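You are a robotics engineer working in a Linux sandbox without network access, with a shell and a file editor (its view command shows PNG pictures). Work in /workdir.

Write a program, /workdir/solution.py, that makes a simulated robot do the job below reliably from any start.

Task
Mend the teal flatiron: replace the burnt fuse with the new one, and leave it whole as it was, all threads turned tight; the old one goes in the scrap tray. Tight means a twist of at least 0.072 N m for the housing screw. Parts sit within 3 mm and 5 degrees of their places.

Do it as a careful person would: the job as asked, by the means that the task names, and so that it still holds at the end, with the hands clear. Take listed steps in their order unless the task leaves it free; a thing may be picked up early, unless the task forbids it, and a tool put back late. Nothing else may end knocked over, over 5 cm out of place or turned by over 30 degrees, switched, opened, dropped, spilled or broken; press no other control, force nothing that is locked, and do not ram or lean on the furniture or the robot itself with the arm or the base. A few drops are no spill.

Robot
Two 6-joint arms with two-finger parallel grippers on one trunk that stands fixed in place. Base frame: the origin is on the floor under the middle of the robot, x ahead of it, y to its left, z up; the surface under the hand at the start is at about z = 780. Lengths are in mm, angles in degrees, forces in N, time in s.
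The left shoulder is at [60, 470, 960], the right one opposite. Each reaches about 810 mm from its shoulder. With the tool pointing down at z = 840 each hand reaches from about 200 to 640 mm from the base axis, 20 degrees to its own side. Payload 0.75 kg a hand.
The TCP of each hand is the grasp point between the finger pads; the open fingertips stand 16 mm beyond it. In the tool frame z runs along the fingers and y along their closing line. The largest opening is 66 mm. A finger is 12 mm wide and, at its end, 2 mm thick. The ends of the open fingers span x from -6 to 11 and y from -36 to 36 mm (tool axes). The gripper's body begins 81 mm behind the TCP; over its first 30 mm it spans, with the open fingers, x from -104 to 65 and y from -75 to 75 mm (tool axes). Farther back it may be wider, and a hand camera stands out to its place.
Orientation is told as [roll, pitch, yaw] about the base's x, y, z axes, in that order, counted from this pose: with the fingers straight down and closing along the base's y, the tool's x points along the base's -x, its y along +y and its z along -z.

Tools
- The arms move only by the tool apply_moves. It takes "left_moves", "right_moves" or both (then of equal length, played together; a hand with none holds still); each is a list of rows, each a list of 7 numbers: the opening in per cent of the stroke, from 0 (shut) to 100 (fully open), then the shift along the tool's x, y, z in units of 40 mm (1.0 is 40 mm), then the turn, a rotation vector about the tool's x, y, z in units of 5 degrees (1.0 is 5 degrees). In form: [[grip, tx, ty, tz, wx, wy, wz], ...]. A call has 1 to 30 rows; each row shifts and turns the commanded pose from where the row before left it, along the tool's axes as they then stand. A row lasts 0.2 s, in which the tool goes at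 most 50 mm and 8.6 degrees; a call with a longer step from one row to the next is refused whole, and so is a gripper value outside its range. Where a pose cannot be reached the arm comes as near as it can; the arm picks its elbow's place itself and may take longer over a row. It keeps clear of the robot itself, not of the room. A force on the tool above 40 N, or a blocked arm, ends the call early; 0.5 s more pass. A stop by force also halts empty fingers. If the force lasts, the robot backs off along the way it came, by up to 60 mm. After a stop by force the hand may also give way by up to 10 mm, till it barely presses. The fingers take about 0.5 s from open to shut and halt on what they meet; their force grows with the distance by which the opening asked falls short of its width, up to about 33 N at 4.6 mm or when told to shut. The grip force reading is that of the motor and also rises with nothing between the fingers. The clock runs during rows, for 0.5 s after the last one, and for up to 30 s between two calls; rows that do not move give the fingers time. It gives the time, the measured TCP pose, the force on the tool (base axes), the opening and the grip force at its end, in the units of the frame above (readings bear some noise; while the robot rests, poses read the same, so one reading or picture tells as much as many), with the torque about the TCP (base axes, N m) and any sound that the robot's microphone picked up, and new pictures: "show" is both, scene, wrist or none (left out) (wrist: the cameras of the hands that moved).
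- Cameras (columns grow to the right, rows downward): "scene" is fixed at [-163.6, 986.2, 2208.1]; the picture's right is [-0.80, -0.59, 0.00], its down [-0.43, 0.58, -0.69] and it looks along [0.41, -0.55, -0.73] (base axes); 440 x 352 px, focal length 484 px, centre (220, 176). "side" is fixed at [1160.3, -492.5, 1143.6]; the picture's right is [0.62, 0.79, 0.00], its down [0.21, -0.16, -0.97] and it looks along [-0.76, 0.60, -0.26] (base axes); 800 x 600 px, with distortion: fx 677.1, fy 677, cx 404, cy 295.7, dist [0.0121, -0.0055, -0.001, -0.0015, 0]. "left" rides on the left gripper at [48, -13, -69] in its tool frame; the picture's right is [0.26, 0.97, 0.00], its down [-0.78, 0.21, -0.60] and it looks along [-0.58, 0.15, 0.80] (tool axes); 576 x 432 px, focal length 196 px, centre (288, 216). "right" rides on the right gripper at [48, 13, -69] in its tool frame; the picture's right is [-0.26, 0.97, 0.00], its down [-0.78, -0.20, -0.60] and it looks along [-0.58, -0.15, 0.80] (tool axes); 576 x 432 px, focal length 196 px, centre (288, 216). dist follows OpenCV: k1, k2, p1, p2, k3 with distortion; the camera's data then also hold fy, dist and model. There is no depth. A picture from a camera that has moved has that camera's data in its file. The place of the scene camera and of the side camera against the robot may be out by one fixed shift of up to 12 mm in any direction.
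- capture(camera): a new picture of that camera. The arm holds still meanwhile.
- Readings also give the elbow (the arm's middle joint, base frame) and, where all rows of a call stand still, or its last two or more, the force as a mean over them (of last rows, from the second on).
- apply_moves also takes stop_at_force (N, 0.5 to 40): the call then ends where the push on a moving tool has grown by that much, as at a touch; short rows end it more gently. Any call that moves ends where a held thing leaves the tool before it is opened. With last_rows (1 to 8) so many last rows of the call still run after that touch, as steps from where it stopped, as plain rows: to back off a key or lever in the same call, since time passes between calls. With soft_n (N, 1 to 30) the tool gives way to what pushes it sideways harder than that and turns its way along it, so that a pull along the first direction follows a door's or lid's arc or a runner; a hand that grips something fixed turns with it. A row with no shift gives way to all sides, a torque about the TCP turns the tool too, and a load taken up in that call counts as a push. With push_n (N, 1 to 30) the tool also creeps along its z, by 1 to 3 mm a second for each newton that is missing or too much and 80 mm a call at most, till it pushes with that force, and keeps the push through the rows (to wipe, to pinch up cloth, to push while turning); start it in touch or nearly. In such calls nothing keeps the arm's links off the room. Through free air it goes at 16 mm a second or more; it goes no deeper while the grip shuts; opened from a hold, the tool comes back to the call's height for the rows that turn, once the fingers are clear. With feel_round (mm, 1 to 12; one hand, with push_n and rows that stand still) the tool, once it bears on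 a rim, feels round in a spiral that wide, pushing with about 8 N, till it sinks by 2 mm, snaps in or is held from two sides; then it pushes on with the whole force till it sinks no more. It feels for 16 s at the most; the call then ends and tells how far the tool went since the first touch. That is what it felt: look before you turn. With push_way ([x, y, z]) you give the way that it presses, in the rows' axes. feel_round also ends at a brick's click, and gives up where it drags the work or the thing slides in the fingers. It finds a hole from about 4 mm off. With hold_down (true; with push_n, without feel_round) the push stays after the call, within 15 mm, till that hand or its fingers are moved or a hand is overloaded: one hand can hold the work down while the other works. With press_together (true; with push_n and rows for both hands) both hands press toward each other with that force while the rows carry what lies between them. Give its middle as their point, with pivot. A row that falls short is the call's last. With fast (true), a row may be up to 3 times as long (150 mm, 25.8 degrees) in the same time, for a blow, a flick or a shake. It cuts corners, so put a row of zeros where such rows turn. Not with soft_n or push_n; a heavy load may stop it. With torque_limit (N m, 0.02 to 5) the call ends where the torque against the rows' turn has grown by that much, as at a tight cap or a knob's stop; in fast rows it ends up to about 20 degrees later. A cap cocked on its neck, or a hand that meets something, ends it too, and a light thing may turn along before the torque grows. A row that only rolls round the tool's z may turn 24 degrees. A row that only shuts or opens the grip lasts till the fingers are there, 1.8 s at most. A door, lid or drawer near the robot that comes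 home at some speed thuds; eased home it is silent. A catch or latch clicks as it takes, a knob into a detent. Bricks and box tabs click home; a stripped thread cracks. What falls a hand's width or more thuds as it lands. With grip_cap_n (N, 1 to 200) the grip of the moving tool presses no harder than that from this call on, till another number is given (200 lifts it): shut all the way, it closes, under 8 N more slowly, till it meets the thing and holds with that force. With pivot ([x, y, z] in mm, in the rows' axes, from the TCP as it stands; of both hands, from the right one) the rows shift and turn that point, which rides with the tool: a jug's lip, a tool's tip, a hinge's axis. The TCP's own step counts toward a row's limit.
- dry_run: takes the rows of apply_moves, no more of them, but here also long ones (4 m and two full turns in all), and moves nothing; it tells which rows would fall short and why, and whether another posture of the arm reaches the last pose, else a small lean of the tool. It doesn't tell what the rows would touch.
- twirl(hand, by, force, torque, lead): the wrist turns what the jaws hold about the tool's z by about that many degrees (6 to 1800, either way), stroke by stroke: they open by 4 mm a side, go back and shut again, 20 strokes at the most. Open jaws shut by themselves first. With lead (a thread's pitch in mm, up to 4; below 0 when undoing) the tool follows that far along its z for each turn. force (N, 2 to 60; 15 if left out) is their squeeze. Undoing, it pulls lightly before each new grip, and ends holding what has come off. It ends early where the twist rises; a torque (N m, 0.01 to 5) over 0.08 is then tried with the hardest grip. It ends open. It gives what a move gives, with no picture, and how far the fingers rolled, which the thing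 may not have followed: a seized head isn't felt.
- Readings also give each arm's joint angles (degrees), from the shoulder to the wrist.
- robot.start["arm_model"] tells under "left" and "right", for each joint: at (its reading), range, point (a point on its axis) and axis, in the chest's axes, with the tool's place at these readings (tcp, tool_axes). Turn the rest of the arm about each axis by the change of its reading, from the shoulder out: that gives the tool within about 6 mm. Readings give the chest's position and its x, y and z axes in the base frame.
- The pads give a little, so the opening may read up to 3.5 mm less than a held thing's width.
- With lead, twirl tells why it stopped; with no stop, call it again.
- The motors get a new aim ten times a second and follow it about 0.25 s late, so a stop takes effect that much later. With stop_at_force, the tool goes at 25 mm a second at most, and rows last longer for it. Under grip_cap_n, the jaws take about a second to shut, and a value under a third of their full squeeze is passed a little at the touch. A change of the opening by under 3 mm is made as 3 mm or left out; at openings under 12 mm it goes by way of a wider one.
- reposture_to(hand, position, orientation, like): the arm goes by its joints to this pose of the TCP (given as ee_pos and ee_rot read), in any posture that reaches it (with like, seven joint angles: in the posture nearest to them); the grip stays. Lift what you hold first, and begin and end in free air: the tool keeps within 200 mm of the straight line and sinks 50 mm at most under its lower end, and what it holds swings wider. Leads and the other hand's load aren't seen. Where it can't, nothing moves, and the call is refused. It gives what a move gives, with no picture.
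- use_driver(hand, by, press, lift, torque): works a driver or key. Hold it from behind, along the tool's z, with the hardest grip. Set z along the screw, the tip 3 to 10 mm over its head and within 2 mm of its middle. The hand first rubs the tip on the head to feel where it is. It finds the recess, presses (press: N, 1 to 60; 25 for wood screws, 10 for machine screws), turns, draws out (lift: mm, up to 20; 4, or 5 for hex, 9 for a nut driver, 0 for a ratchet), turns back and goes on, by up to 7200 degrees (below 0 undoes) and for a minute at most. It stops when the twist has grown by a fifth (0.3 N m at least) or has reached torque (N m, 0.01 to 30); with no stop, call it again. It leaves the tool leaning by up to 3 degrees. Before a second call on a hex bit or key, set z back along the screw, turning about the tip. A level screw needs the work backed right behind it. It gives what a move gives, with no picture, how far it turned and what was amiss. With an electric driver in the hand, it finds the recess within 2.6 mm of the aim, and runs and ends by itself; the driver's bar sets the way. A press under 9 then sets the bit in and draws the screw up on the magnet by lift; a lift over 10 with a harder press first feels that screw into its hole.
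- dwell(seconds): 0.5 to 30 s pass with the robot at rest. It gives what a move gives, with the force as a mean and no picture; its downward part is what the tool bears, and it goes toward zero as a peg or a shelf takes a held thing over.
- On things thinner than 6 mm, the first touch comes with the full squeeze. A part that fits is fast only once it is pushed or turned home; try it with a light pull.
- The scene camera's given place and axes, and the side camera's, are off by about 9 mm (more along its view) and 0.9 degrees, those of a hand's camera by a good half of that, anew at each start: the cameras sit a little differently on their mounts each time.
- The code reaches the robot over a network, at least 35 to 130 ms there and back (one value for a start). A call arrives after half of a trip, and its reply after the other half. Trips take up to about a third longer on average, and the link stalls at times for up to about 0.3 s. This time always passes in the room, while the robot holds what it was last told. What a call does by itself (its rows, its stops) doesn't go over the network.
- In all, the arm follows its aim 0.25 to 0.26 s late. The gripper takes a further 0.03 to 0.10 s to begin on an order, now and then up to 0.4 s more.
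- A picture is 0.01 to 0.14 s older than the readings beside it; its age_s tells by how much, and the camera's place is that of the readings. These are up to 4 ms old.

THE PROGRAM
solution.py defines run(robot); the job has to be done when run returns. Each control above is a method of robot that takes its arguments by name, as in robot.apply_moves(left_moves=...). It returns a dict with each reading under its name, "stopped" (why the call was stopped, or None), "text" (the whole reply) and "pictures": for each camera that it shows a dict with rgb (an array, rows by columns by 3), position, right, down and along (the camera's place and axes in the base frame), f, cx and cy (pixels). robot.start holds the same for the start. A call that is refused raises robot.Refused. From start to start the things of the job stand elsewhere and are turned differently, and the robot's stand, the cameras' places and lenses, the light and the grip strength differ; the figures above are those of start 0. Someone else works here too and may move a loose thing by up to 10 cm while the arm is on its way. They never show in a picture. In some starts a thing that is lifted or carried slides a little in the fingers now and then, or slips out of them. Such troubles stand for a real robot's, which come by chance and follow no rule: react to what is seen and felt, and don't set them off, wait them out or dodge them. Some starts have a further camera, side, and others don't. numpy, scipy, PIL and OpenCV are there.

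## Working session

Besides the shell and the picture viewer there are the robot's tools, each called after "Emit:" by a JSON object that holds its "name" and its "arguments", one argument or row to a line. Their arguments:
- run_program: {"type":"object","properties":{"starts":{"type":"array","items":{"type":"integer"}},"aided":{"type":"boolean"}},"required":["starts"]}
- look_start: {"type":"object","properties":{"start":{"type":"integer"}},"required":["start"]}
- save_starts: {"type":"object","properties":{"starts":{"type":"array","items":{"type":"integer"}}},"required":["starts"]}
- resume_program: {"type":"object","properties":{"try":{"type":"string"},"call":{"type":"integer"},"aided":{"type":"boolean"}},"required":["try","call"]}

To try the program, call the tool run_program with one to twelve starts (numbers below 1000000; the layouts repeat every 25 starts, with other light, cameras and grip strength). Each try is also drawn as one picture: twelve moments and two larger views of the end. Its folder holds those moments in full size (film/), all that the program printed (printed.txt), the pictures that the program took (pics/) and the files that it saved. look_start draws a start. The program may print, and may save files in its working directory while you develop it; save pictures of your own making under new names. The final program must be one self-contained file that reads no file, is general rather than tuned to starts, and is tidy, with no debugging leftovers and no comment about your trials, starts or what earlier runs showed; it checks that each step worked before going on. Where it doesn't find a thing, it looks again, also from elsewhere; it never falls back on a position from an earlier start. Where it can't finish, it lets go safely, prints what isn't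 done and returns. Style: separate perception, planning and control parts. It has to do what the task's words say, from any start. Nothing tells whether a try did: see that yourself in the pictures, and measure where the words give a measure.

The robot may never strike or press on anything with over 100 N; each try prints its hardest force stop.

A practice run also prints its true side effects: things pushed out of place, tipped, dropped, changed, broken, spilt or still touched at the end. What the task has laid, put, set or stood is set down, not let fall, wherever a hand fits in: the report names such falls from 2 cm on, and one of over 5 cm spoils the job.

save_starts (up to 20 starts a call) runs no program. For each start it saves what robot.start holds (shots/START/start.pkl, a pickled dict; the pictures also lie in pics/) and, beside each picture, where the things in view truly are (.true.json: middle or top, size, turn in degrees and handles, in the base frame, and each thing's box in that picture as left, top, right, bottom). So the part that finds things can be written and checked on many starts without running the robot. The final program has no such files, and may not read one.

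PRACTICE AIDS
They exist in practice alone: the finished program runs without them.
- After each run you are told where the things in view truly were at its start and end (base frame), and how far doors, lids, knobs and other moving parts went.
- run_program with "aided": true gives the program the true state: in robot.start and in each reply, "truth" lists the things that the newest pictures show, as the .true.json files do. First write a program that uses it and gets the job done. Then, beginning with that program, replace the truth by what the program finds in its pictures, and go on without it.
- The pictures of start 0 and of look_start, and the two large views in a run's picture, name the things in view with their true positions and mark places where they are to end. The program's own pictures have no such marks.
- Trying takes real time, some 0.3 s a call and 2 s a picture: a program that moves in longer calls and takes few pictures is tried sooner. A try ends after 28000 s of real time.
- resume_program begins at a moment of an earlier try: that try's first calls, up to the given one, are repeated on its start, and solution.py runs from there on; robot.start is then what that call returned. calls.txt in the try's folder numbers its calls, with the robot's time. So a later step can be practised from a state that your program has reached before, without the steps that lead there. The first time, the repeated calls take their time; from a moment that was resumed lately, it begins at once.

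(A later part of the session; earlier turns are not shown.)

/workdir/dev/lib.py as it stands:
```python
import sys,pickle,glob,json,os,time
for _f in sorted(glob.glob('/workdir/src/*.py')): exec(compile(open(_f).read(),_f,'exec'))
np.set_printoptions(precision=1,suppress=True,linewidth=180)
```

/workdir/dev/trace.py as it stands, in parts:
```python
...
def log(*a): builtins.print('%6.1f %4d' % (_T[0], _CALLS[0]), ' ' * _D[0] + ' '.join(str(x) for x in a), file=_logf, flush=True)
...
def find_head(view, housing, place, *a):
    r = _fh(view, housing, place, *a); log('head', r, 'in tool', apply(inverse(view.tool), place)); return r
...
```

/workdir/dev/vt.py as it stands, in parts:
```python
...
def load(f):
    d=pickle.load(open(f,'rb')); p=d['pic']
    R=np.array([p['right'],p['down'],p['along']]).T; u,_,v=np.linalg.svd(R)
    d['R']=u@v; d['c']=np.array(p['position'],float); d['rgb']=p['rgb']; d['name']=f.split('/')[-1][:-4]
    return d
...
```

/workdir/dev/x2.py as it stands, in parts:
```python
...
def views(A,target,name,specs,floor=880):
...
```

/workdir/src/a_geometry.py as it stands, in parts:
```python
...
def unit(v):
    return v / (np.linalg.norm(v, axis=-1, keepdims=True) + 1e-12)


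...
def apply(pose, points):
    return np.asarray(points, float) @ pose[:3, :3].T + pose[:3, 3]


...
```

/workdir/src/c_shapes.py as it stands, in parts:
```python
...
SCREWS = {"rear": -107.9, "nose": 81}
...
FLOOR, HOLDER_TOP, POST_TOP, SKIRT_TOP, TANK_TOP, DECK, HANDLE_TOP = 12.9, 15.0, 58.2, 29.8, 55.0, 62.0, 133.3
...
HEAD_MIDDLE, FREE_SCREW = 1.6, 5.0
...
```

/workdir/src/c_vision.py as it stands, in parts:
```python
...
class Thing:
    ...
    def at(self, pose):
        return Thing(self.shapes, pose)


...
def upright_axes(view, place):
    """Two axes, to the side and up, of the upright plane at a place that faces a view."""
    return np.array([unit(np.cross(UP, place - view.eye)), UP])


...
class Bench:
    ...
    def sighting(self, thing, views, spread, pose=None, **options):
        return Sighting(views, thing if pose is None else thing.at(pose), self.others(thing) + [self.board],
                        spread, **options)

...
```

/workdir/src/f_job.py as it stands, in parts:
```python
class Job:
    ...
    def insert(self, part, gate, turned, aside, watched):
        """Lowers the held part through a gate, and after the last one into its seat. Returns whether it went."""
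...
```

```bash
cd /workdir; for d in runs/063_start*; do echo "## $d"; awk '/== put the housing on/{f=1} /SEATED/{if(f){print; exit}} f' $d/log.txt | grep -E "WATCH|<thread|SEATED|sight iron|<screws_enter" | awk '{ $1="";$2=""; print}' | sed -e 's/<thread.*focus e/T e/' -e 's/true h \[\([-0-9.]*\)[^]]*\]/h \1/' -e 's/sd .*//' | cut -c1-110 | head -22; done 2>&1 | head -230
```

```text
## runs/063_start175
  sight iron q0.00 n0 d [0. 0. 0. 0. 0. 0.] 
  sight iron q0.00 n0 d [0. 0. 0. 0. 0. 0.] 
  T e[-0.8 1.4 -7.5 0.8 0.5 0.2]
  sight iron q0.00 n0 d [0. 0. 0. 0. 0. 0.] 
  sight iron q0.00 n0 d [0. 0. 0. 0. 0. 0.] 
  T e[-0.1 1.7 -4.8 0.8 0.2 -0. ]
  sight iron q0.57 n114 d [-0.2 0.3 -0.5 -0.1 0. 0.1] 
  WATCH v99 x -108 believed 1.9 seen [1.40,2.00] h 4.0 screw (856, 34)
  <screws_enter False
  sight iron q0.00 n0 d [0. 0. 0. 0. 0. 0.] 
  sight iron q0.00 n0 d [0. 0. 0. 0. 0. 0.] 
  T e[ 0.7 0.5 -2.8 0.2 -0.3 0.1]
  sight iron q0.48 n115 d [ 0.5 -2.3 -0.1 0.2 0. 0.1] 
  WATCH v101 x -108 believed 4.8 seen [2.79,0.20] h 5.0 screw (858, 15)
  sight iron q0.57 n125 d [ 1.9 -1.8 1.9 0.2 -0. -0.1] 
  WATCH v102 x 81 believed 5.5 seen [3.03,-0.10] h 4.0 screw (858, 15)
  <screws_enter True
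  sight iron q0.88 n173 d [ 2.2 -1.3 0.4 -0.2 0. -0.2] 
  SEATED [None, (857, 35)]
## runs/063_start176
  sight iron q0.00 n0 d [0. 0. 0. 0. 0. 0.] 
  sight iron q0.00 n0 d [0. 0. 0. 0. 0. 0.] 
  T e[-0.3 1. -6.6 0.8 0.5 0.2]
  sight iron q0.00 n0 d [0. 0. 0. 0. 0. 0.] 
  sight iron q0.00 n0 d [0. 0. 0. 0. 0. 0.] 
  T e[ 0.1 1. -3. 0.7 0.2 0.1]
  sight iron q0.53 n110 d [-0.1 0. -1. 0. -0. 0. ] 
  WATCH v88 x -108 believed 3.8 seen [2.66,2.60] h 3.0 screw (857, 37)
  <screws_enter False
  sight iron q0.00 n0 d [0. 0. 0. 0. 0. 0.] 
  sight iron q0.00 n0 d [0. 0. 0. 0. 0. 0.] 
  T e[-0.3 0.8 -4. -0.2 0.6 -0. ]
  sight iron q0.52 n112 d [-0.5 -0.9 -2.4 0.3 -0. -0.1] 
  WATCH v90 x -108 believed 4.3 seen [2.09,-0.40] h 5.0 screw (855, 0)
  sight iron q0.39 n175 d [-0.6 -0.1 0.9 0.1 -0. -0.2] 
  WATCH v91 x 81 believed 3.7 seen None h 4.0 screw (856, 2)
  <screws_enter True
  sight iron q0.91 n186 d [ 0.7 0.1 0.4 -0.1 0.1 -0.7] 
  SEATED [None, (855, 0)]
## runs/063_start177
  sight iron q0.00 n0 d [0. 0. 0. 0. 0. 0.] 
  sight iron q0.00 n0 d [0. 0. 0. 0. 0. 0.] 
  T e[-0.8 2.1 -9. 1.9 1.1 -0.2]
  sight iron q0.00 n0 d [0. 0. 0. 0. 0. 0.] 
  sight iron q0.00 n0 d [0. 0. 0. 0. 0. 0.] 
  T e[-2.3 2.1 -2.4 0.6 0.3 0. ]
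  sight iron q0.54 n111 d [-0.1 -0. -1. 0. 0.1 0.3] 
  WATCH v93 x -108 believed 4.6 seen [4.11,3.70] h 2.0 screw (858, 47)
  <screws_enter False (cpu 1.8)
  sight iron q0.00 n0 d [0. 0. 0. 0. 0. 0.] 
  sight iron q0.00 n0 d [0. 0. 0. 0. 0. 0.] 
  T e[ 1.1 0.7 -2.5 -0.6 -0.8 -0.1]
  sight iron q0.52 n122 d [-0.7 -4.2 -2.1 0.2 -0. 0.1] 
  WATCH v95 x -108 believed 6.6 seen [9.61,3.70] h 5.0 screw (864, 46)
  <screws_enter False
  sight iron q0.00 n0 d [0. 0. 0. 0. 0. 0.] 
  sight iron q0.00 n0 d [0. 0. 0. 0. 0. 0.] 
  T e[-0.9 0.8 -3.7 0. 0.7 0.1]
  sight iron q0.26 n112 d [ 0.5 -1.3 2. -0.4 0. 0.1] 
  WATCH v97 x -108 believed 4.3 seen None h 4.0 screw (863, 54)
  sight iron q0.57 n109 d [-0.1 -1.3 0.7 -0.3 0. -0.1] 
  WATCH v98 x 81 believed 4.4 seen [1.39,1.10] h 2.0 screw (855, 0)
## runs/063_start178
  sight iron q0.00 n0 d [0. 0. 0. 0. 0. 0.] 
  sight iron q0.00 n0 d [0. 0. 0. 0. 0. 0.] 
  T e[-1.4 1.6 -7.5 1.1 0.8 0.1]
  sight iron q0.00 n0 d [0. 0. 0. 0. 0. 0.] 
  sight iron q0.00 n0 d [0. 0. 0. 0. 0. 0.] 
  T e[-0.1 0.2 -2. 0.2 0.4 0. ]
  sight iron q0.55 n111 d [ 0.2 0.3 -1.5 0.1 -0.2 0.1] 
  WATCH v94 x -108 believed 5.6 seen [3.87,1.40] h 6.0 screw (855, 0)
  sight iron q0.35 n155 d [-0.6 -1.3 1.7 -0.1 0. -0.2] 
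  WATCH v95 x 81 believed 6.4 seen None h 5.0 screw (858, 2)
  <screws_enter True (cpu 1.8)
  sight iron q0.92 n199 d [ 1.2 -0.3 0.5 -0.2 0.3 -0.5] 
  SEATED [None, (855, 0)]
## runs/063_start180
  sight iron q0.00 n0 d [0. 0. 0. 0. 0. 0.] 
  sight iron q0.00 n0 d [0. 0. 0. 0. 0. 0.] 
  T e[-0.1 0.3 -3.1 0.7 0.3 -0.2]
  sight iron q0.00 n0 d [0. 0. 0. 0. 0. 0.] 
  sight iron q0.00 n0 d [0. 0. 0. 0. 0. 0.] 
  T e[-0.3 -0.2 -1.3 0.2 0.4 0. ]
  sight iron q0.50 n107 d [1.3 0.1 0.1 0.3 0. 0.2] 
  WATCH v88 x -108 believed 6.4 seen [5.64,2.00] h 6.0 screw (858, 23)
  <screws_enter False
  sight iron q0.00 n0 d [0. 0. 0. 0. 0. 0.] 
  sight iron q0.00 n0 d [0. 0. 0. 0. 0. 0.] 
  T e[-1.2 1. -2.3 0.9 0.5 -0. ]
  sight iron q0.48 n109 d [ 1.1 -0.2 -0.1 0.2 0. 0.2] 
  WATCH v90 x -108 believed 4.1 seen [4.17,0.50] h 6.0 screw (855, 0)
  sight iron q0.43 n150 d [ 0.5 -0. 1.6 -0.1 -0. -0. ] 
  WATCH v91 x 81 believed 7.2 seen None h 5.0 screw (858, 2)
  <screws_enter True
  sight iron q0.92 n222 d [-0.3 0.3 0.1 -0.3 0.1 -0.1] 
  SEATED [None, (855, 0)]
## runs/063_start183
## runs/063_start185
  sight iron q0.00 n0 d [0. 0. 0. 0. 0. 0.] 
  sight iron q0.00 n0 d [0. 0. 0. 0. 0. 0.] 
  T e[-0.9 0.9 -3.5 0.9 0.6 -0.1]
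  sight iron q0.00 n0 d [0. 0. 0. 0. 0. 0.] 
  sight iron q0.00 n0 d [0. 0. 0. 0. 0. 0.] 
  T e[-0.2 0.9 -2.6 0.5 0.1 0.1]
  sight iron q0.47 n107 d [ 0.5 0.1 -0.6 0.1 -0. 0.3] 
  WATCH v87 x -108 believed 4.6 seen [3.55,0.80] h 3.0 screw (855, 0)
  sight iron q0.42 n174 d [-0.6 -0.1 2. 0.3 0.1 0. ] 
  WATCH v88 x 81 believed 6.1 seen None h 2.0 screw (855, 0)
  <screws_enter True (cpu 1.6)
  sight iron q0.91 n216 d [ 0.3 -0.9 0.7 -0.1 0.2 0.1] 
  SEATED [None, (855, 0)]
## runs/063_start187
  sight iron q0.00 n0 d [0. 0. 0. 0. 0. 0.] 
  sight iron q0.00 n0 d [0. 0. 0. 0. 0. 0.] 
  T e[-0.9 1.1 -3.4 0.6 0.5 0.1]
  sight iron q0.00 n0 d [0. 0. 0. 0. 0. 0.] 
  sight iron q0.00 n0 d [0. 0. 0. 0. 0. 0.] 
  T e[-0.1 0. -0.8 0.2 0.4 0.1]
  sight iron q0.61 n107 d [ 0.9 0.1 -1.2 0.1 -0. 0.4] 
  WATCH v98 x -108 believed 6.8 seen [7.14,1.10] h 6.0 screw (858, 18)
  sight iron q0.46 n159 d [ 0.4 -0.1 0.2 -0.5 -0. 0. ] 
  WATCH v99 x 81 believed 7.6 seen [5.33,0.20] h 5.0 screw (856, 1)
  sight iron q0.57 n107 d [ 0.7 -0.1 -1. 0.1 -0. 0.3] 
  WATCH v100 x -108 believed 3.6 seen [4.41,2.00] h 3.0 screw (857, 30)
  <screws_enter False (cpu 2.0)
  sight iron q0.00 n0 d [0. 0. 0. 0. 0. 0.] 
  sight iron q0.00 n0 d [0. 0. 0. 0. 0. 0.] 
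  T e[-1.9 1.8 -2.4 0.6 1. 0.1]
  sight iron q0.62 n115 d [ 0.3 -0.7 -1.6 0.1 -0. 0.2] 
  WATCH v102 x -108 believed 4.6 seen [5.99,0.50] h 6.0 screw (855, 0)
  sight iron q0.48 n144 d [-0.1 -0. -0. -0.5 -0. 0. ] 
  WATCH v103 x 81 believed 6.7 seen [7.14,0.50] h 7.0 screw (858, 1)
  sight iron q0.65 n97 d [ 0.5 0. -1.2 0.1 -0. 0.3] 
  WATCH v104 x -108 believed 2.3 seen [4.00,1.70] h 3.0 screw (855, 0)
## runs/063_start191
  sight iron q0.00 n0 d [0. 0. 0. 0. 0. 0.] 
  sight iron q0.00 n0 d [0. 0. 0. 0. 0. 0.] 
  T e[-0.1 0.7 -4.2 0.8 0.3 0.2]
  sight iron q0.00 n0 d [0. 0. 0. 0. 0. 0.] 
  sight iron q0.00 n0 d [0. 0. 0. 0. 0. 0.] 
  T e[-0.2 0.9 -3.9 0.4 0.6 0.2]
  sight iron q0.42 n105 d [ 0.8 0.5 -0.3 0.1 -0. 0.2] 
  WATCH v94 x -108 believed 3.4 seen None h 3.0 screw (855, 0)
  sight iron q0.33 n152 d [ 0.3 -0.4 0.3 -0.3 -0. 0. ] 
  WATCH v95 x 81 believed 4.8 seen None h 3.0 screw (855, 0)
  <screws_enter True (cpu 1.9)
  sight iron q0.94 n195 d [ 0.1 0.3 0.4 -0.2 0.1 -0.1] 
  SEATED [None, (855, 0)]
## runs/063_start192
  sight iron q0.00 n0 d [0. 0. 0. 0. 0. 0.] 
  sight iron q0.00 n0 d [0. 0. 0. 0. 0. 0.] 
  T e[ 0.1 -1.2 -3.2 0.4 0.4 -0. ]
  sight iron q0.00 n0 d [0. 0. 0. 0. 0. 0.] 
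  sight iron q0.00 n0 d [0. 0. 0. 0. 0. 0.] 
  T e[-0. 0.2 -3.3 0.5 0.5 0.1]
  sight iron q0.54 n107 d [ 0.9 -0.7 -0.5 0.2 0. 0.1] 
  WATCH v125 x -108 believed 3.8 seen [2.14,-0.40] h 2.0 screw (855, 0)
  sight iron q0.47 n166 d [ 0.1 -0.9 1.4 0.1 0.1 0. ] 
  WATCH v126 x 81 believed 5.5 seen [0.09,-1.40] h 2.0 screw (855, 0)
  <screws_enter True (cpu 5.5)
  sight iron q0.90 n204 d [ 0.9 0.3 -0.2 -0.2 0.2 -0.3] 
  SEATED [(855, 0), (855, 0)]
## runs/063_start197
  sight iron q0.00 n0 d [0. 0. 0. 0. 0. 0.] 
  sight iron q0.00 n0 d [0. 0. 0. 0. 0. 0.] 
  T e[-1.3 0.8 -5.7 0.6 0.7 -0. ]
  sight iron q0.00 n0 d [0. 0. 0. 0. 0. 0.] 
  sight iron q0.00 n0 d [0. 0. 0. 0. 0. 0.] 
  T e[-0.5 0.8 -0.9 0.2 0.3 -0. ]
  sight iron q0.50 n105 d [ 1.2 0.2 0.1 0. -0. 0.4] 
  WATCH v127 x -108 believed 6.9 seen [5.14,1.10] h 4.0 screw (855, 0)
  sight iron q0.66 n149 d [-0.9 0.3 0.5 -0.3 0.1 0.1] 
  WATCH v128 x 81 believed 7.4 seen [1.24,-0.50] h 3.0 screw (855, 0)
  <screws_enter True (cpu 4.8)
  sight iron q0.94 n200 d [ 0.4 0.4 0.2 -0.1 0.2 0.1] 
  SEATED [(855, 0), (855, 0)]
## runs/063_start198
  sight iron q0.00 n0 d [0. 0. 0. 0. 0. 0.] 
  sight iron q0.00 n0 d [0. 0. 0. 0. 0. 0.] 
  T e[-0.2 0.4 -3.8 0.7 0.4 0.1]
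  sight iron q0.00 n0 d [0. 0. 0. 0. 0. 0.] 
  sight iron q0.00 n0 d [0. 0. 0. 0. 0. 0.] 
  T e[ 0.2 -0.8 -1.6 0.4 0. -0. ]
  sight iron q0.48 n108 d [ 0.8 -0.3 -0.6 0. -0. 0.4] 
  WATCH v92 x -108 believed 5.7 seen [5.52,1.10] h 4.0 screw (855, 0)
  sight iron q0.41 n152 d [ 0.5 -0.5 1.5 -0.4 -0. -0. ] 
  WATCH v93 x 81 believed 7.0 seen None h 3.0 screw (855, 0)
  <screws_enter True
  sight iron q0.93 n217 d [ 0. -0.1 0.3 -0.1 0.3 0. ] 
  SEATED [None, (855, 0)]
```

```bash
cd /workdir; cat > dev/t_bias.py <<'EOF'
exec(open('/workdir/dev/lib.py').read())
import re
np.set_printoptions(precision=1,suppress=True,linewidth=200)
first=True
for d in sorted(glob.glob('/workdir/runs/063_start*')):
    model,D=pickle.load(open(d+'/views.pkl','rb'))
    L=open(d+'/log.txt').read().split('== put the housing on',1)
    if len(L)<2: continue
    L=L[1].split('SEATED')[0]
    for m in re.finditer(r'WATCH v(\d+) x (-?\d+).*screw (.*)',L):
        k=int(m.group(1)); T=D[k]['truth']
        if first: first=False; print([ {a:b for a,b in t.items() if a!='box'} for t in T if 'screw' in t['name'] or 'sole' in t['name'] or 'teal' in t['name']])
        g=lambda n:[t for t in T if n in t['name'] and 'centre' in t and 'driver' not in t['name']]
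        s=g('soleplate'); h=g('teal housing')
        print(d[-3:],k,D[k]['side'],m.group(2),m.group(3),'sole',s and (s[0]['centre'],s[0].get('yaw')),'hous',h and (h[0]['centre'],h[0].get('yaw'),h[0].get('tilt')),[(t['centre'],t.get('yaw')) for t in g('screw') if t['centre'][2]>845 and t['centre'][0]<700])
EOF
python3 dev/t_bias.py | cut -c1-400 | head -50
```

```text
[{'name': 'teal housing', 'centre': [453.0, 32.0, 878.0], 'size': [247.0, 119.0, 105.0], 'yaw': 90.0, 'tilt': 2, 'foot_top_z': [822.0, 934.0]}, {'name': 'housing screw', 'centre': [451.0, -73.0, 856.0], 'size': [9.0, 9.0, 15.0], 'yaw': 13.0, 'tilt': 34, 'foot_top_z': [847.0, 866.0]}, {'name': 'housing screw', 'centre': [452.0, 115.0, 856.0], 'size': [9.0, 9.0, 15.0], 'yaw': -35.0, 'tilt': 2, 'foot
175 99 right -108 (856, 34) sole ([453.0, 19.0, 822.0], 90.0) hous ([453.0, 32.0, 878.0], 90.0, 2) [([451.0, -73.0, 856.0], 13.0), ([452.0, 115.0, 856.0], -35.0)]
175 101 right -108 (858, 15) sole ([456.0, 18.0, 822.0], 90.0) hous ([453.0, 32.0, 879.0], 90.0, 1) [([455.0, -75.0, 858.0], 16.0), ([454.0, 113.0, 858.0], -18.0)]
175 102 right 81 (858, 15) sole [] hous ([454.0, 32.0, 878.0], 90.0, 1) [([455.0, 113.0, 858.0], -18.0)]
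176 88 right -108 (857, 37) sole ([405.0, -30.0, 822.0], 91.0) hous ([404.0, -16.0, 877.0], 91.0, 1) [([405.0, -122.0, 857.0], 0.0), ([402.0, 66.0, 855.0], 158.0)]
176 90 right -108 (855, 0) sole ([405.0, -29.0, 822.0], 91.0) hous ([404.0, -15.0, 879.0], 91.0, 2) [([406.0, -123.0, 855.0], 21.0), ([403.0, 66.0, 857.0], 165.0)]
176 91 right 81 (856, 2) sole ([405.0, -29.0, 822.0], 91.0) hous ([405.0, -15.0, 878.0], 91.0, 2) [([403.0, 66.0, 856.0], 165.0)]
177 93 right -108 (858, 47) sole ([356.0, -27.0, 822.0], 91.0) hous ([355.0, -12.0, 876.0], 91.0, 0) [([354.0, -122.0, 858.0], 71.0), ([355.0, 69.0, 855.0], 7.0)]
177 95 right -108 (864, 46) sole ([357.0, -29.0, 822.0], 90.0) hous ([358.0, -14.0, 879.0], 91.0, 2) [([357.0, -124.0, 864.0], 73.0), ([356.0, 66.0, 855.0], 0.0)]
177 97 right -108 (863, 54) sole ([356.0, -28.0, 822.0], 90.0) hous ([356.0, -13.0, 878.0], 91.0, 2) [([355.0, -124.0, 863.0], 66.0), ([355.0, 67.0, 855.0], 37.0)]
177 98 right 81 (855, 0) sole ([356.0, -28.0, 822.0], 90.0) hous ([356.0, -13.0, 876.0], 91.0, 1) [([355.0, 67.0, 855.0], 37.0)]
178 94 right -108 (855, 0) sole ([454.0, 69.0, 822.0], 91.0) hous ([454.0, 82.0, 880.0], 91.0, 3) [([455.0, -24.0, 855.0], 115.0)]
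178 95 right 81 (858, 2) sole [] hous ([454.0, 82.0, 879.0], 91.0, 2) [([453.0, 164.0, 858.0], -119.0)]
180 88 right -108 (858, 23) sole ([356.0, 117.0, 822.0], 90.0) hous ([356.0, 130.0, 880.0], 90.0, 1) [([356.0, 24.0, 858.0], -176.0), ([355.0, 213.0, 857.0], -111.0)]
180 90 right -108 (855, 0) sole ([356.0, 117.0, 822.0], 90.0) hous ([356.0, 131.0, 880.0], 90.0, 2) [([356.0, 24.0, 855.0], -180.0), ([356.0, 214.0, 858.0], -111.0)]
180 91 right 81 (858, 2) sole ([356.0, 117.0, 822.0], 90.0) hous ([355.0, 131.0, 879.0], 90.0, 2) [([355.0, 214.0, 858.0], -111.0)]
185 87 right -108 (855, 0) sole ([355.0, 21.0, 822.0], 91.0) hous ([354.0, 35.0, 877.0], 92.0, 1) [([357.0, -73.0, 855.0], 54.0), ([352.0, 116.0, 855.0], 4.0)]
185 88 right 81 (855, 0) sole ([355.0, 21.0, 822.0], 91.0) hous ([354.0, 35.0, 876.0], 92.0, 1) [([352.0, 116.0, 855.0], 4.0)]
187 98 right -108 (858, 18) sole ([405.0, 119.0, 822.0], 91.0) hous ([406.0, 132.0, 880.0], 91.0, 1) [([407.0, 26.0, 858.0], -147.0), ([403.0, 214.0, 857.0], 164.0)]
187 99 right 81 (856, 1) sole ([405.0, 119.0, 822.0], 91.0) hous ([405.0, 132.0, 879.0], 91.0, 1) [([403.0, 215.0, 856.0], 164.0)]
187 100 right -108 (857, 30) sole ([405.0, 119.0, 822.0], 91.0) hous ([405.0, 132.0, 877.0], 91.0, 1) [([405.0, 26.0, 857.0], -142.0), ([403.0, 214.0, 855.0], 164.0)]
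187 102 right -108 (855, 0) sole ([405.0, 119.0, 822.0], 91.0) hous ([404.0, 134.0, 880.0], 91.0, 1) [([406.0, 26.0, 855.0], -142.0), ([402.0, 215.0, 858.0], 165.0)]
187 103 right 81 (858, 1) sole ([405.0, 119.0, 822.0], 91.0) hous ([405.0, 133.0, 881.0], 91.0, 1) [([403.0, 214.0, 858.0], 165.0)]
187 104 right -108 (855, 0) sole ([405.0, 119.0, 822.0], 91.0) hous ([404.0, 133.0, 877.0], 91.0, 1) [([406.0, 26.0, 855.0], -142.0), ([403.0, 215.0, 855.0], 165.0)]
187 105 right 81 (855, 0) sole ([405.0, 119.0, 822.0], 91.0) hous ([404.0, 133.0, 877.0], 91.0, 1) [([403.0, 215.0, 855.0], 165.0)]
191 94 right -108 (855, 0) sole ([405.0, 70.0, 822.0], 91.0) hous ([405.0, 84.0, 877.0], 91.0, 1) [([407.0, -23.0, 855.0], -38.0)]
191 95 right 81 (855, 0) sole ([405.0, 70.0, 822.0], 91.0) hous ([405.0, 83.0, 877.0], 91.0, 1) [([403.0, 166.0, 855.0], -20.0)]
192 125 right -108 (855, 0) sole ([456.0, 120.0, 822.0], 90.0) hous ([456.0, 134.0, 876.0], 91.0, 1) [([456.0, 26.0, 855.0], -15.0), ([456.0, 215.0, 855.0], 105.0)]
192 126 right 81 (855, 0) sole ([456.0, 120.0, 822.0], 90.0) hous ([456.0, 134.0, 876.0], 91.0, 1) [([456.0, 26.0, 855.0], -15.0), ([455.0, 215.0, 855.0], 105.0)]
197 127 right -108 (855, 0) sole ([504.0, 176.0, 822.0], 90.0) hous ([504.0, 190.0, 878.0], 90.0, 1) [([504.0, 82.0, 855.0], -79.0), ([505.0, 271.0, 855.0], -127.0)]
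197 128 right 81 (855, 0) sole ([504.0, 176.0, 822.0], 90.0) hous ([504.0, 190.0, 877.0], 90.0, 1) [([504.0, 82.0, 855.0], -79.0), ([505.0, 271.0, 855.0], -127.0)]
198 92 right -108 (855, 0) sole ([355.0, 69.0, 822.0], 92.0) hous ([354.0, 82.0, 878.0], 91.0, 1) [([357.0, -24.0, 855.0], -49.0), ([352.0, 165.0, 855.0], 48.0)]
198 93 right 81 (855, 0) sole ([355.0, 69.0, 822.0], 92.0) hous ([354.0, 82.0, 877.0], 91.0, 1) [([352.0, 165.0, 855.0], 48.0)]
```

```bash
cd /workdir; cat dev/lib.py | head -20; cat > dev/t_lift.py <<'EOF'
import sys; sys.path.insert(0,'/workdir/dev')
exec(open('/workdir/dev/rv.py').read())
import re
from multiprocessing import Pool
def one(d):
    V=load(d); out=[]
    for m in re.finditer(r'WATCH v(\d+) x (-?\d+) believed (\S+).*true h \[([-0-9.]+).*screw (.*)',open(d+'/log.txt').read()):
        k=int(m.group(1)); x=SCREWS['rear' if int(m.group(2))<0 else 'nose']; t=eval(m.group(5))
        v=V[k]; B=v.bench; H=[t_ for t_ in B.loose if t_.name=='housing'][0]
        sh=B.sighting(H,[v],B.BESIDE,reaches=(6,4,3,2,2)); si=B.sighting(B.iron,[v],B.BESIDE,reaches=(6,4,3,2,2))
        h=H.at(sh.pose); spot=np.array([x,0,DECK]); r=apply(sh.pose,spot)-apply(si.pose,spot); ray=unit(apply(sh.pose,spot)-v.eye)
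        place=apply(sh.pose,(x,0,DECK+HEAD_MIDDLE+1.0)); s=find_head(v,h,place,upright_axes(v,place),7.0)
        hor=unit(ray*(1,1,0)); slope=ray[2]/np.hypot(*ray[:2])
        rb=apply(H.pose,spot)-apply(B.iron.pose,spot)
        # low edge: housing's lower rim on the near side
        out.append(dict(d=d[-3:],k=k,x=x,t=t,hc=float(m.group(4)),bel=rb[2],qh=sh.quality,qi=si.quality,ni=si.count,r=r,along=r@hor,alongb=rb@hor,slope=slope,s=None if s is None else s+(0,1.0),dh=apply(sh.pose,spot)-apply(H.pose,spot),di=apply(si.pose,spot)-apply(B.iron.pose,spot),hor=hor))
    return out
if __name__=='__main__':
    R=sum(Pool(12).map(one,sorted(glob.glob('/workdir/runs/063_start*'))),[])
    pickle.dump(R,open('/workdir/dev/lift.pkl','wb'))
    for r in R: print(r['d'],r['k'],'%4d'%r['x'],r['t'],'hc',r['hc'],'bel %.1f'%r['bel'],'q %.2f %.2f'%(r['qh'],r['qi']),'h %.1f along %.1f sl %.2f'%(r['r'][2],r['along'],r['slope']),'h2 %.1f'%(r['r'][2]-r['along']*r['slope']),'raw',None if r['s'] is None else r['s'].round(1),'dh',r['dh'].round(1),'di',r['di'].round(1))
EOF
time python3 dev/t_lift.py
```

```text
import sys,pickle,glob,json,os,time
for _f in sorted(glob.glob('/workdir/src/*.py')): exec(compile(open(_f).read(),_f,'exec'))
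np.set_printoptions(precision=1,suppress=True,linewidth=180)
175 99 -107 (856, 34) hc 4.0 bel 1.9 q 0.87 0.58 h 1.4 along -0.9 sl -0.47 h2 1.0 raw [3.5 1.8] dh [-0.7 -2.2 -0.8] di [ 0.1  0.4 -0.3]
175 101 -107 (858, 15) hc 5.0 bel 4.8 q 0.77 0.50 h 2.9 along -1.4 sl -0.46 h2 2.3 raw [-0.7  2.4] dh [-1.3 -3.6 -2.5] di [ 0.9 -2.6 -0.6]
175 102   81 (858, 15) hc 4.0 bel 5.5 q 0.81 0.70 h 3.1 along -1.1 sl -0.42 h2 2.6 raw [-0.1  2.7] dh [ 0.5 -1.6 -0.2] di [ 2.  -1.9  2.3]
176 88 -107 (857, 37) hc 3.0 bel 3.8 q 0.88 0.53 h 2.7 along -0.9 sl -0.49 h2 2.3 raw [4.1 2.1] dh [-1.1 -0.8 -2.2] di [-0.   0.  -1.1]
176 90 -107 (855, 0) hc 5.0 bel 4.3 q 0.89 0.53 h 2.1 along -0.2 sl -0.51 h2 2.0 raw [-1.   2.4] dh [-0.5 -1.1 -5.1] di [-0.6 -1.1 -2.8]
176 91   81 (856, 2) hc 4.0 bel 3.7 q 0.78 0.47 h 4.6 along 0.4 sl -0.42 h2 4.8 raw [-0.4  0.9] dh [0.2 0.5 2. ] di [-0.3 -0.2  1. ]
177 93 -107 (858, 47) hc 2.0 bel 4.6 q 0.87 0.55 h 4.1 along -3.8 sl -0.47 h2 2.4 raw [-5.2  0.9] dh [-1.2 -1.2 -1.5] di [ 0.4 -0.  -1. ]
177 95 -107 (864, 46) hc 5.0 bel 6.6 q 0.76 0.52 h 9.6 along 0.1 sl -0.43 h2 9.7 raw [-5.2  1.8] dh [-1.2 -3.6  0.6] di [-0.5 -4.3 -2.5]
177 97 -107 (863, 54) hc 4.0 bel 4.3 q 0.72 0.27 h 1.9 along -3.0 sl -0.46 h2 0.5 raw [-6.7  1.2] dh [-1.5 -3.4  0.5] di [ 0.5 -0.9  2.9]
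177 98   81 (855, 0) hc 2.0 bel 4.4 q 0.89 0.69 h 1.5 along -2.4 sl -0.46 h2 0.4 raw [-0.4  4.8] dh [-0.9 -0.9 -2.8] di [ 0.1 -1.1  0.1]
178 94 -107 (855, 0) hc 6.0 bel 5.6 q 0.88 0.55 h 3.9 along -0.5 sl -0.46 h2 3.7 raw [-0.4  2.7] dh [-0.3  0.9 -3.4] di [ 0.3  0.3 -1.7]
178 95   81 (858, 2) hc 5.0 bel 6.4 q 0.72 0.39 h 5.7 along 1.1 sl -0.41 h2 6.1 raw [0.2 0.3] dh [ 0.8 -0.5  0.8] di [-0.3 -1.3  1.5]
180 88 -107 (858, 23) hc 6.0 bel 6.4 q 0.82 0.49 h 5.7 along -1.9 sl -0.44 h2 4.8 raw [2.6 2.1] dh [ 0.  -0.5 -1. ] di [ 1.7  0.  -0.3]
180 90 -107 (855, 0) hc 6.0 bel 4.1 q 0.79 0.47 h 4.2 along -2.4 sl -0.46 h2 3.1 raw [-0.4  1.5] dh [ 0.1 -1.1 -0.4] di [ 1.4 -0.4 -0.5]
180 91   81 (858, 2) hc 5.0 bel 7.2 q 0.82 0.50 h 6.8 along -0.7 sl -0.41 h2 6.5 raw [0.8 0.9] dh [ 0.7 -0.4  1.1] di [ 0.6 -0.   1.5]
185 87 -107 (855, 0) hc 3.0 bel 4.6 q 0.84 0.49 h 3.7 along -1.9 sl -0.45 h2 2.8 raw [-0.7  2.1] dh [-0.8 -0.1 -1.8] di [ 1.1  0.  -0.9]
185 88   81 (855, 0) hc 2.0 bel 6.1 q 0.82 0.50 h 0.4 along -0.2 sl -0.45 h2 0.3 raw [-1.   2.7] dh [-0.6  1.1 -3.2] di [-0.8 -0.4  2.5]
187 98 -107 (858, 18) hc 6.0 bel 6.8 q 0.77 0.56 h 6.9 along -2.0 sl -0.45 h2 6.0 raw [2.  1.5] dh [-0.7 -0.2 -1.1] di [ 1.3  0.2 -1.2]
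187 99   81 (856, 1) hc 5.0 bel 7.6 q 0.70 0.45 h 5.3 along -0.1 sl -0.43 h2 5.2 raw [0.8 0. ] dh [ 0.4  0.1 -2.9] di [ 0.3  0.1 -0.5]
187 100 -107 (857, 30) hc 3.0 bel 3.6 q 0.80 0.49 h 4.4 along -2.8 sl -0.47 h2 3.0 raw [3.5 2.4] dh [-1.  -1.1 -0.4] di [ 1.3 -0.1 -1.2]
187 102 -107 (855, 0) hc 6.0 bel 4.6 q 0.81 0.53 h 6.0 along -3.0 sl -0.46 h2 4.6 raw [-1.   0.6] dh [-0.7 -1.  -0.4] di [ 0.7 -0.7 -1.8]
187 103   81 (858, 1) hc 7.0 bel 6.7 q 0.71 0.48 h 7.1 along -0.4 sl -0.41 h2 7.0 raw [-0.1  0.6] dh [ 1.1 -1.  -0.3] di [-0.2  0.3 -0.7]
187 104 -107 (855, 0) hc 3.0 bel 2.3 q 0.84 0.59 h 4.0 along -3.4 sl -0.47 h2 2.4 raw [-1.3  2.7] dh [-0.6 -0.4  0.4] di [ 1.1 -0.  -1.3]
187 105   81 (855, 0) hc 3.0 bel 4.8 q 0.66 0.78 h 3.2 along -0.8 sl -0.45 h2 2.8 raw [-0.1  1.2] dh [ 0.7 -0.4 -1.8] di [-0.4  0.2 -0.1]
191 94 -107 (855, 0) hc 3.0 bel 3.4 q 0.79 0.45 h 3.0 along -1.3 sl -0.44 h2 2.4 raw [-0.1  2.4] dh [-0.3 -0.3 -1. ] di [ 1.3  0.4 -0.6]
191 95   81 (855, 0) hc 3.0 bel 4.8 q 0.72 0.41 h 3.1 along -0.5 sl -0.43 h2 2.9 raw [0.8 2.7] dh [ 0.2 -1.2 -1.9] di [ 0.4 -0.2 -0.2]
192 125 -107 (855, 0) hc 2.0 bel 3.8 q 0.83 0.54 h 2.1 along -0.7 sl -0.45 h2 1.8 raw [-1.   2.4] dh [ 0.2 -0.7 -2.5] di [ 1.1 -0.8 -0.8]
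192 126   81 (855, 0) hc 2.0 bel 5.5 q 0.76 0.52 h 0.1 along 0.3 sl -0.44 h2 0.2 raw [-0.1  3. ] dh [ 0.1 -0.1 -3.9] di [ 0.1 -1.   1.5]
192 131 -107 (855, 0) hc 3.0 bel 8.2 q 0.82 0.55 h 5.4 along -3.4 sl -0.47 h2 3.8 raw [-1.   0.9] dh [-0.2 -0.4 -4.8] di [ 1.1 -1.7 -1.9]
192 132   81 (855, 0) hc 2.0 bel 5.4 q 0.80 0.66 h 0.7 along -0.9 sl -0.45 h2 0.3 raw [-1.   3.9] dh [ 0.2  0.8 -4.2] di [-0.9 -0.5  0.5]
192 134 -107 (858, 24) hc 5.0 bel 5.7 q 0.78 0.51 h 6.6 along 1.5 sl -0.45 h2 7.2 raw [1.4 0.9] dh [-0.5 -1.6 -1. ] di [-0.4 -0.2 -1.9]
192 135   81 (858, 24) hc 5.0 bel 5.8 q 0.81 0.45 h 5.0 along 1.1 sl -0.41 h2 5.4 raw [2.  1.2] dh [-0.1 -0.9 -1.3] di [-0.4  1.1 -0.5]
192 136 -107 (858, 30) hc 5.0 bel 4.3 q 0.79 0.52 h 5.8 along -1.0 sl -0.47 h2 5.3 raw [2.  0.6] dh [ 0.  -1.  -0.3] di [ 1.5 -0.4 -1.8]
192 138 -107 (855, 0) hc 4.0 bel 4.2 q 0.73 0.55 h 5.2 along -1.3 sl -0.48 h2 4.6 raw [1.1 0.6] dh [-0.9 -1.5 -2. ] di [ 0.9 -0.8 -3. ]
192 139   81 (855, 0) hc 4.0 bel 4.3 q 0.79 0.40 h 3.3 along 0.6 sl -0.43 h2 3.5 raw [1.1 0.9] dh [ 0.7 -0.5 -1.1] di [ 0.4  0.3 -0.1]
192 141 -107 (855, 0) hc 4.0 bel 3.2 q 0.77 0.56 h 5.2 along -1.9 sl -0.47 h2 4.4 raw [0.8 0.6] dh [-0.2 -1.3  0.1] di [ 1.6 -1.1 -1.9]
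192 142   81 (855, 0) hc 4.0 bel 5.5 q 0.80 0.47 h 4.4 along 0.1 sl -0.41 h2 4.5 raw [1.4 0.6] dh [ 1.  -0.8 -1. ] di [ 0.4 -0.2  0. ]
192 144 -107 (855, 0) hc 4.0 bel 6.4 q 0.82 0.53 h 6.2 along -3.4 sl -0.45 h2 4.6 raw [-0.4  0.6] dh [-0.5 -0.9 -2.3] di [ 1.8 -1.5 -2.1]
192 145   81 (855, 0) hc 3.0 bel 6.8 q 0.75 0.60 h 1.5 along -0.4 sl -0.42 h2 1.3 raw [-0.7  1.8] dh [-0.   0.3 -3.6] di [-0.3 -0.8  1.7]
192 146 -107 (855, 0) hc 2.0 bel 2.8 q 0.86 0.62 h 3.6 along -3.8 sl -0.47 h2 1.8 raw [-1.  3.] dh [-0.1 -0.8 -1.2] di [ 1.6 -1.4 -2. ]
192 148 -107 (859, 1) hc 7.0 bel 7.9 q 0.72 0.55 h 10.7 along -1.4 sl -0.42 h2 10.1 raw [ 0.8 -0.6] dh [-0.9 -1.2 -0.6] di [ 1.  -2.2 -3.4]
192 149   81 (857, 24) hc 4.0 bel 6.1 q 0.79 0.41 h 2.7 along 0.1 sl -0.43 h2 2.8 raw [-0.4  1.8] dh [-0.8  0.4 -3.5] di [-0.4  0.1 -0.1]
192 150 -107 (855, 0) hc 1.0 bel 1.7 q 0.83 0.60 h 4.5 along -3.8 sl -0.49 h2 2.7 raw [-1.6  2.1] dh [-0.9  0.1  0.2] di [ 1.6 -1.2 -2.6]
197 127 -107 (855, 0) hc 4.0 bel 6.9 q 0.78 0.51 h 5.2 along -3.1 sl -0.43 h2 3.9 raw [-0.7  1.2] dh [-0.6 -0.1 -1.7] di [ 1.9  0.2 -0. ]
197 128   81 (855, 0) hc 3.0 bel 7.4 q 0.81 0.70 h 1.3 along -0.2 sl -0.45 h2 1.2 raw [-1.   1.2] dh [-1.3  1.2 -6.1] di [-1.   0.5 -0. ]
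198 92 -107 (855, 0) hc 4.0 bel 5.7 q 0.80 0.50 h 5.5 along -2.5 sl -0.44 h2 4.4 raw [0.5 1.2] dh [-1.2 -0.  -0.8] di [ 1.4 -0.2 -0.6]
198 93   81 (855, 0) hc 3.0 bel 7.0 q 0.72 0.47 h 4.0 along -0.6 sl -0.43 h2 3.7 raw [0.5 1.8] dh [-0.3  0.1 -2.2] di [ 0.6 -0.3  0.9]
real	0m11.512s
user	0m16.955s
sys	0m1.035s
```

```bash
cd /workdir; sed -n '/^def upright_axes/,/^def find_head/p' src/c_vision.py; cat > dev/t_lift2.py <<'EOF'
import pickle,numpy as np
R=pickle.load(open('/workdir/dev/lift.pkl','rb'))
for ent in (1,0):
  for end in (-1,1):
    print('entered' if ent else 'missed','rear' if end<0 else 'nose')
    for r in R:
        if (r['t'][1]<6)==ent and np.sign(r['x'])==end and r['s'] is not None:
            lat=np.cross([0,0,1],r['hor']); h2=r['r'][2]-r['along']*r['slope']
            print('  ',r['d'],r['k'],r['t'],'hor',r['hor'][:2].round(1),'h2 %.1f lift %.1f lat %.1f rlat %.1f sum %.1f'%(h2,r['s'][1]-max(5-h2,0),r['s'][0],r['r']@lat,r['s'][0]+r['r']@lat))
EOF
python3 dev/t_lift2.py
```

```text
def upright_axes(view, place):
    """Two axes, to the side and up, of the upright plane at a place that faces a view."""
    return np.array([unit(np.cross(UP, place - view.eye)), UP])


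def find_head(view, housing, place, axes, reach=10.0):
entered rear
   176 90 (855, 0) hor [1. 0.] h2 2.0 lift -0.6 lat -1.0 rlat 0.9 sum -0.1
   178 94 (855, 0) hor [1. 0.] h2 3.7 lift 1.4 lat -0.4 rlat 0.8 sum 0.4
   180 90 (855, 0) hor [1. 0.] h2 3.1 lift -0.4 lat -0.4 rlat 0.1 sum -0.3
   185 87 (855, 0) hor [1. 0.] h2 2.8 lift -0.1 lat -0.7 rlat 0.8 sum 0.1
   187 102 (855, 0) hor [1. 0.] h2 4.6 lift 0.2 lat -1.0 rlat 1.4 sum 0.4
   187 104 (855, 0) hor [1. 0.] h2 2.4 lift 0.1 lat -1.3 rlat 1.1 sum -0.2
   191 94 (855, 0) hor [1. 0.] h2 2.4 lift -0.2 lat -0.1 rlat 0.1 sum 0.0
   192 125 (855, 0) hor [1. 0.] h2 1.8 lift -0.8 lat -1.0 rlat 0.2 sum -0.8
   192 131 (855, 0) hor [ 1. -0.] h2 3.8 lift -0.3 lat -1.0 rlat 0.8 sum -0.2
   192 138 (855, 0) hor [ 1. -0.] h2 4.6 lift 0.2 lat 1.1 rlat -0.7 sum 0.4
   192 141 (855, 0) hor [ 1. -0.] h2 4.4 lift -0.0 lat 0.8 rlat -0.8 sum -0.0
   192 144 (855, 0) hor [1. 0.] h2 4.6 lift 0.2 lat -0.4 rlat 0.5 sum 0.1
   192 146 (855, 0) hor [1. 0.] h2 1.8 lift -0.2 lat -1.0 rlat 0.8 sum -0.2
   192 148 (859, 1) hor [1. 0.] h2 10.1 lift -0.6 lat 0.8 rlat 1.4 sum 2.2
   192 150 (855, 0) hor [1. 0.] h2 2.7 lift -0.2 lat -1.6 rlat 1.7 sum 0.1
   197 127 (855, 0) hor [ 1. -0.] h2 3.9 lift 0.1 lat -0.7 rlat 0.4 sum -0.3
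   198 92 (855, 0) hor [1. 0.] h2 4.4 lift 0.6 lat 0.5 rlat -0.6 sum -0.1
entered nose
   176 91 (856, 2) hor [1. 0.] h2 4.8 lift 0.7 lat -0.4 rlat 1.6 sum 1.2
   177 98 (855, 0) hor [ 1.  -0.3] h2 0.4 lift 0.2 lat -0.4 rlat 0.7 sum 0.3
   178 95 (858, 2) hor [1. 0.] h2 6.1 lift 0.3 lat 0.2 rlat 0.9 sum 1.1
   180 91 (858, 2) hor [1.  0.3] h2 6.5 lift 0.9 lat 0.8 rlat 0.7 sum 1.5
   185 88 (855, 0) hor [1. 0.] h2 0.3 lift -2.0 lat -1.0 rlat 2.2 sum 1.2
   187 99 (856, 1) hor [1.  0.3] h2 5.2 lift 0.0 lat 0.8 rlat -0.0 sum 0.8
   187 103 (858, 1) hor [1.  0.3] h2 7.0 lift 0.6 lat -0.1 rlat 0.4 sum 0.3
   187 105 (855, 0) hor [1.  0.3] h2 2.8 lift -1.0 lat -0.1 rlat 1.0 sum 0.9
   191 95 (855, 0) hor [1. 0.] h2 2.9 lift 0.6 lat 0.8 rlat -0.2 sum 0.6
   192 126 (855, 0) hor [1.  0.3] h2 0.2 lift -1.8 lat -0.1 rlat 0.9 sum 0.8
   192 132 (855, 0) hor [1.  0.3] h2 0.3 lift -0.8 lat -1.0 rlat 1.0 sum 0.0
   192 139 (855, 0) hor [1.  0.3] h2 3.5 lift -0.6 lat 1.1 rlat -1.0 sum 0.1
   192 142 (855, 0) hor [1.  0.2] h2 4.5 lift 0.1 lat 1.4 rlat -1.3 sum 0.1
   192 145 (855, 0) hor [1.  0.3] h2 1.3 lift -1.9 lat -0.7 rlat 1.2 sum 0.5
   197 128 (855, 0) hor [1.  0.3] h2 1.2 lift -2.6 lat -1.0 rlat 1.7 sum 0.7
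   198 93 (855, 0) hor [1. 0.] h2 3.7 lift 0.5 lat 0.5 rlat -0.4 sum 0.1
missed rear
   175 99 (856, 34) hor [ 1. -0.] h2 1.0 lift -2.2 lat 3.5 rlat -1.1 sum 2.4
   175 101 (858, 15) hor [ 1. -0.] h2 2.3 lift -0.3 lat -0.7 rlat -0.6 sum -1.3
   176 88 (857, 37) hor [1. 0.] h2 2.3 lift -0.6 lat 4.1 rlat 0.1 sum 4.2
   177 93 (858, 47) hor [1. 0.] h2 2.4 lift -1.7 lat -5.2 rlat 0.8 sum -4.4
   177 95 (864, 46) hor [ 1. -0.] h2 9.7 lift 1.8 lat -5.2 rlat 1.6 sum -3.6
   177 97 (863, 54) hor [ 1. -0.] h2 0.5 lift -3.3 lat -6.7 rlat -1.5 sum -8.2
   180 88 (858, 23) hor [1. 0.] h2 4.8 lift 1.9 lat 2.6 rlat -0.8 sum 1.8
   187 98 (858, 18) hor [1. 0.] h2 6.0 lift 1.5 lat 2.0 rlat -0.3 sum 1.7
   187 100 (857, 30) hor [1. 0.] h2 3.0 lift 0.4 lat 3.5 rlat -0.0 sum 3.5
   192 134 (858, 24) hor [ 1. -0.] h2 7.2 lift 0.9 lat 1.4 rlat -0.8 sum 0.6
   192 136 (858, 30) hor [ 1. -0.] h2 5.3 lift 0.6 lat 2.0 rlat -0.9 sum 1.1
missed nose
   175 102 (858, 15) hor [1. 0.] h2 2.6 lift 0.3 lat -0.1 rlat 0.8 sum 0.7
   192 135 (858, 24) hor [1.  0.3] h2 5.4 lift 1.2 lat 2.0 rlat -1.9 sum 0.1
   192 149 (857, 24) hor [1.  0.3] h2 2.8 lift -0.4 lat -0.4 rlat 0.7 sum 0.3
```

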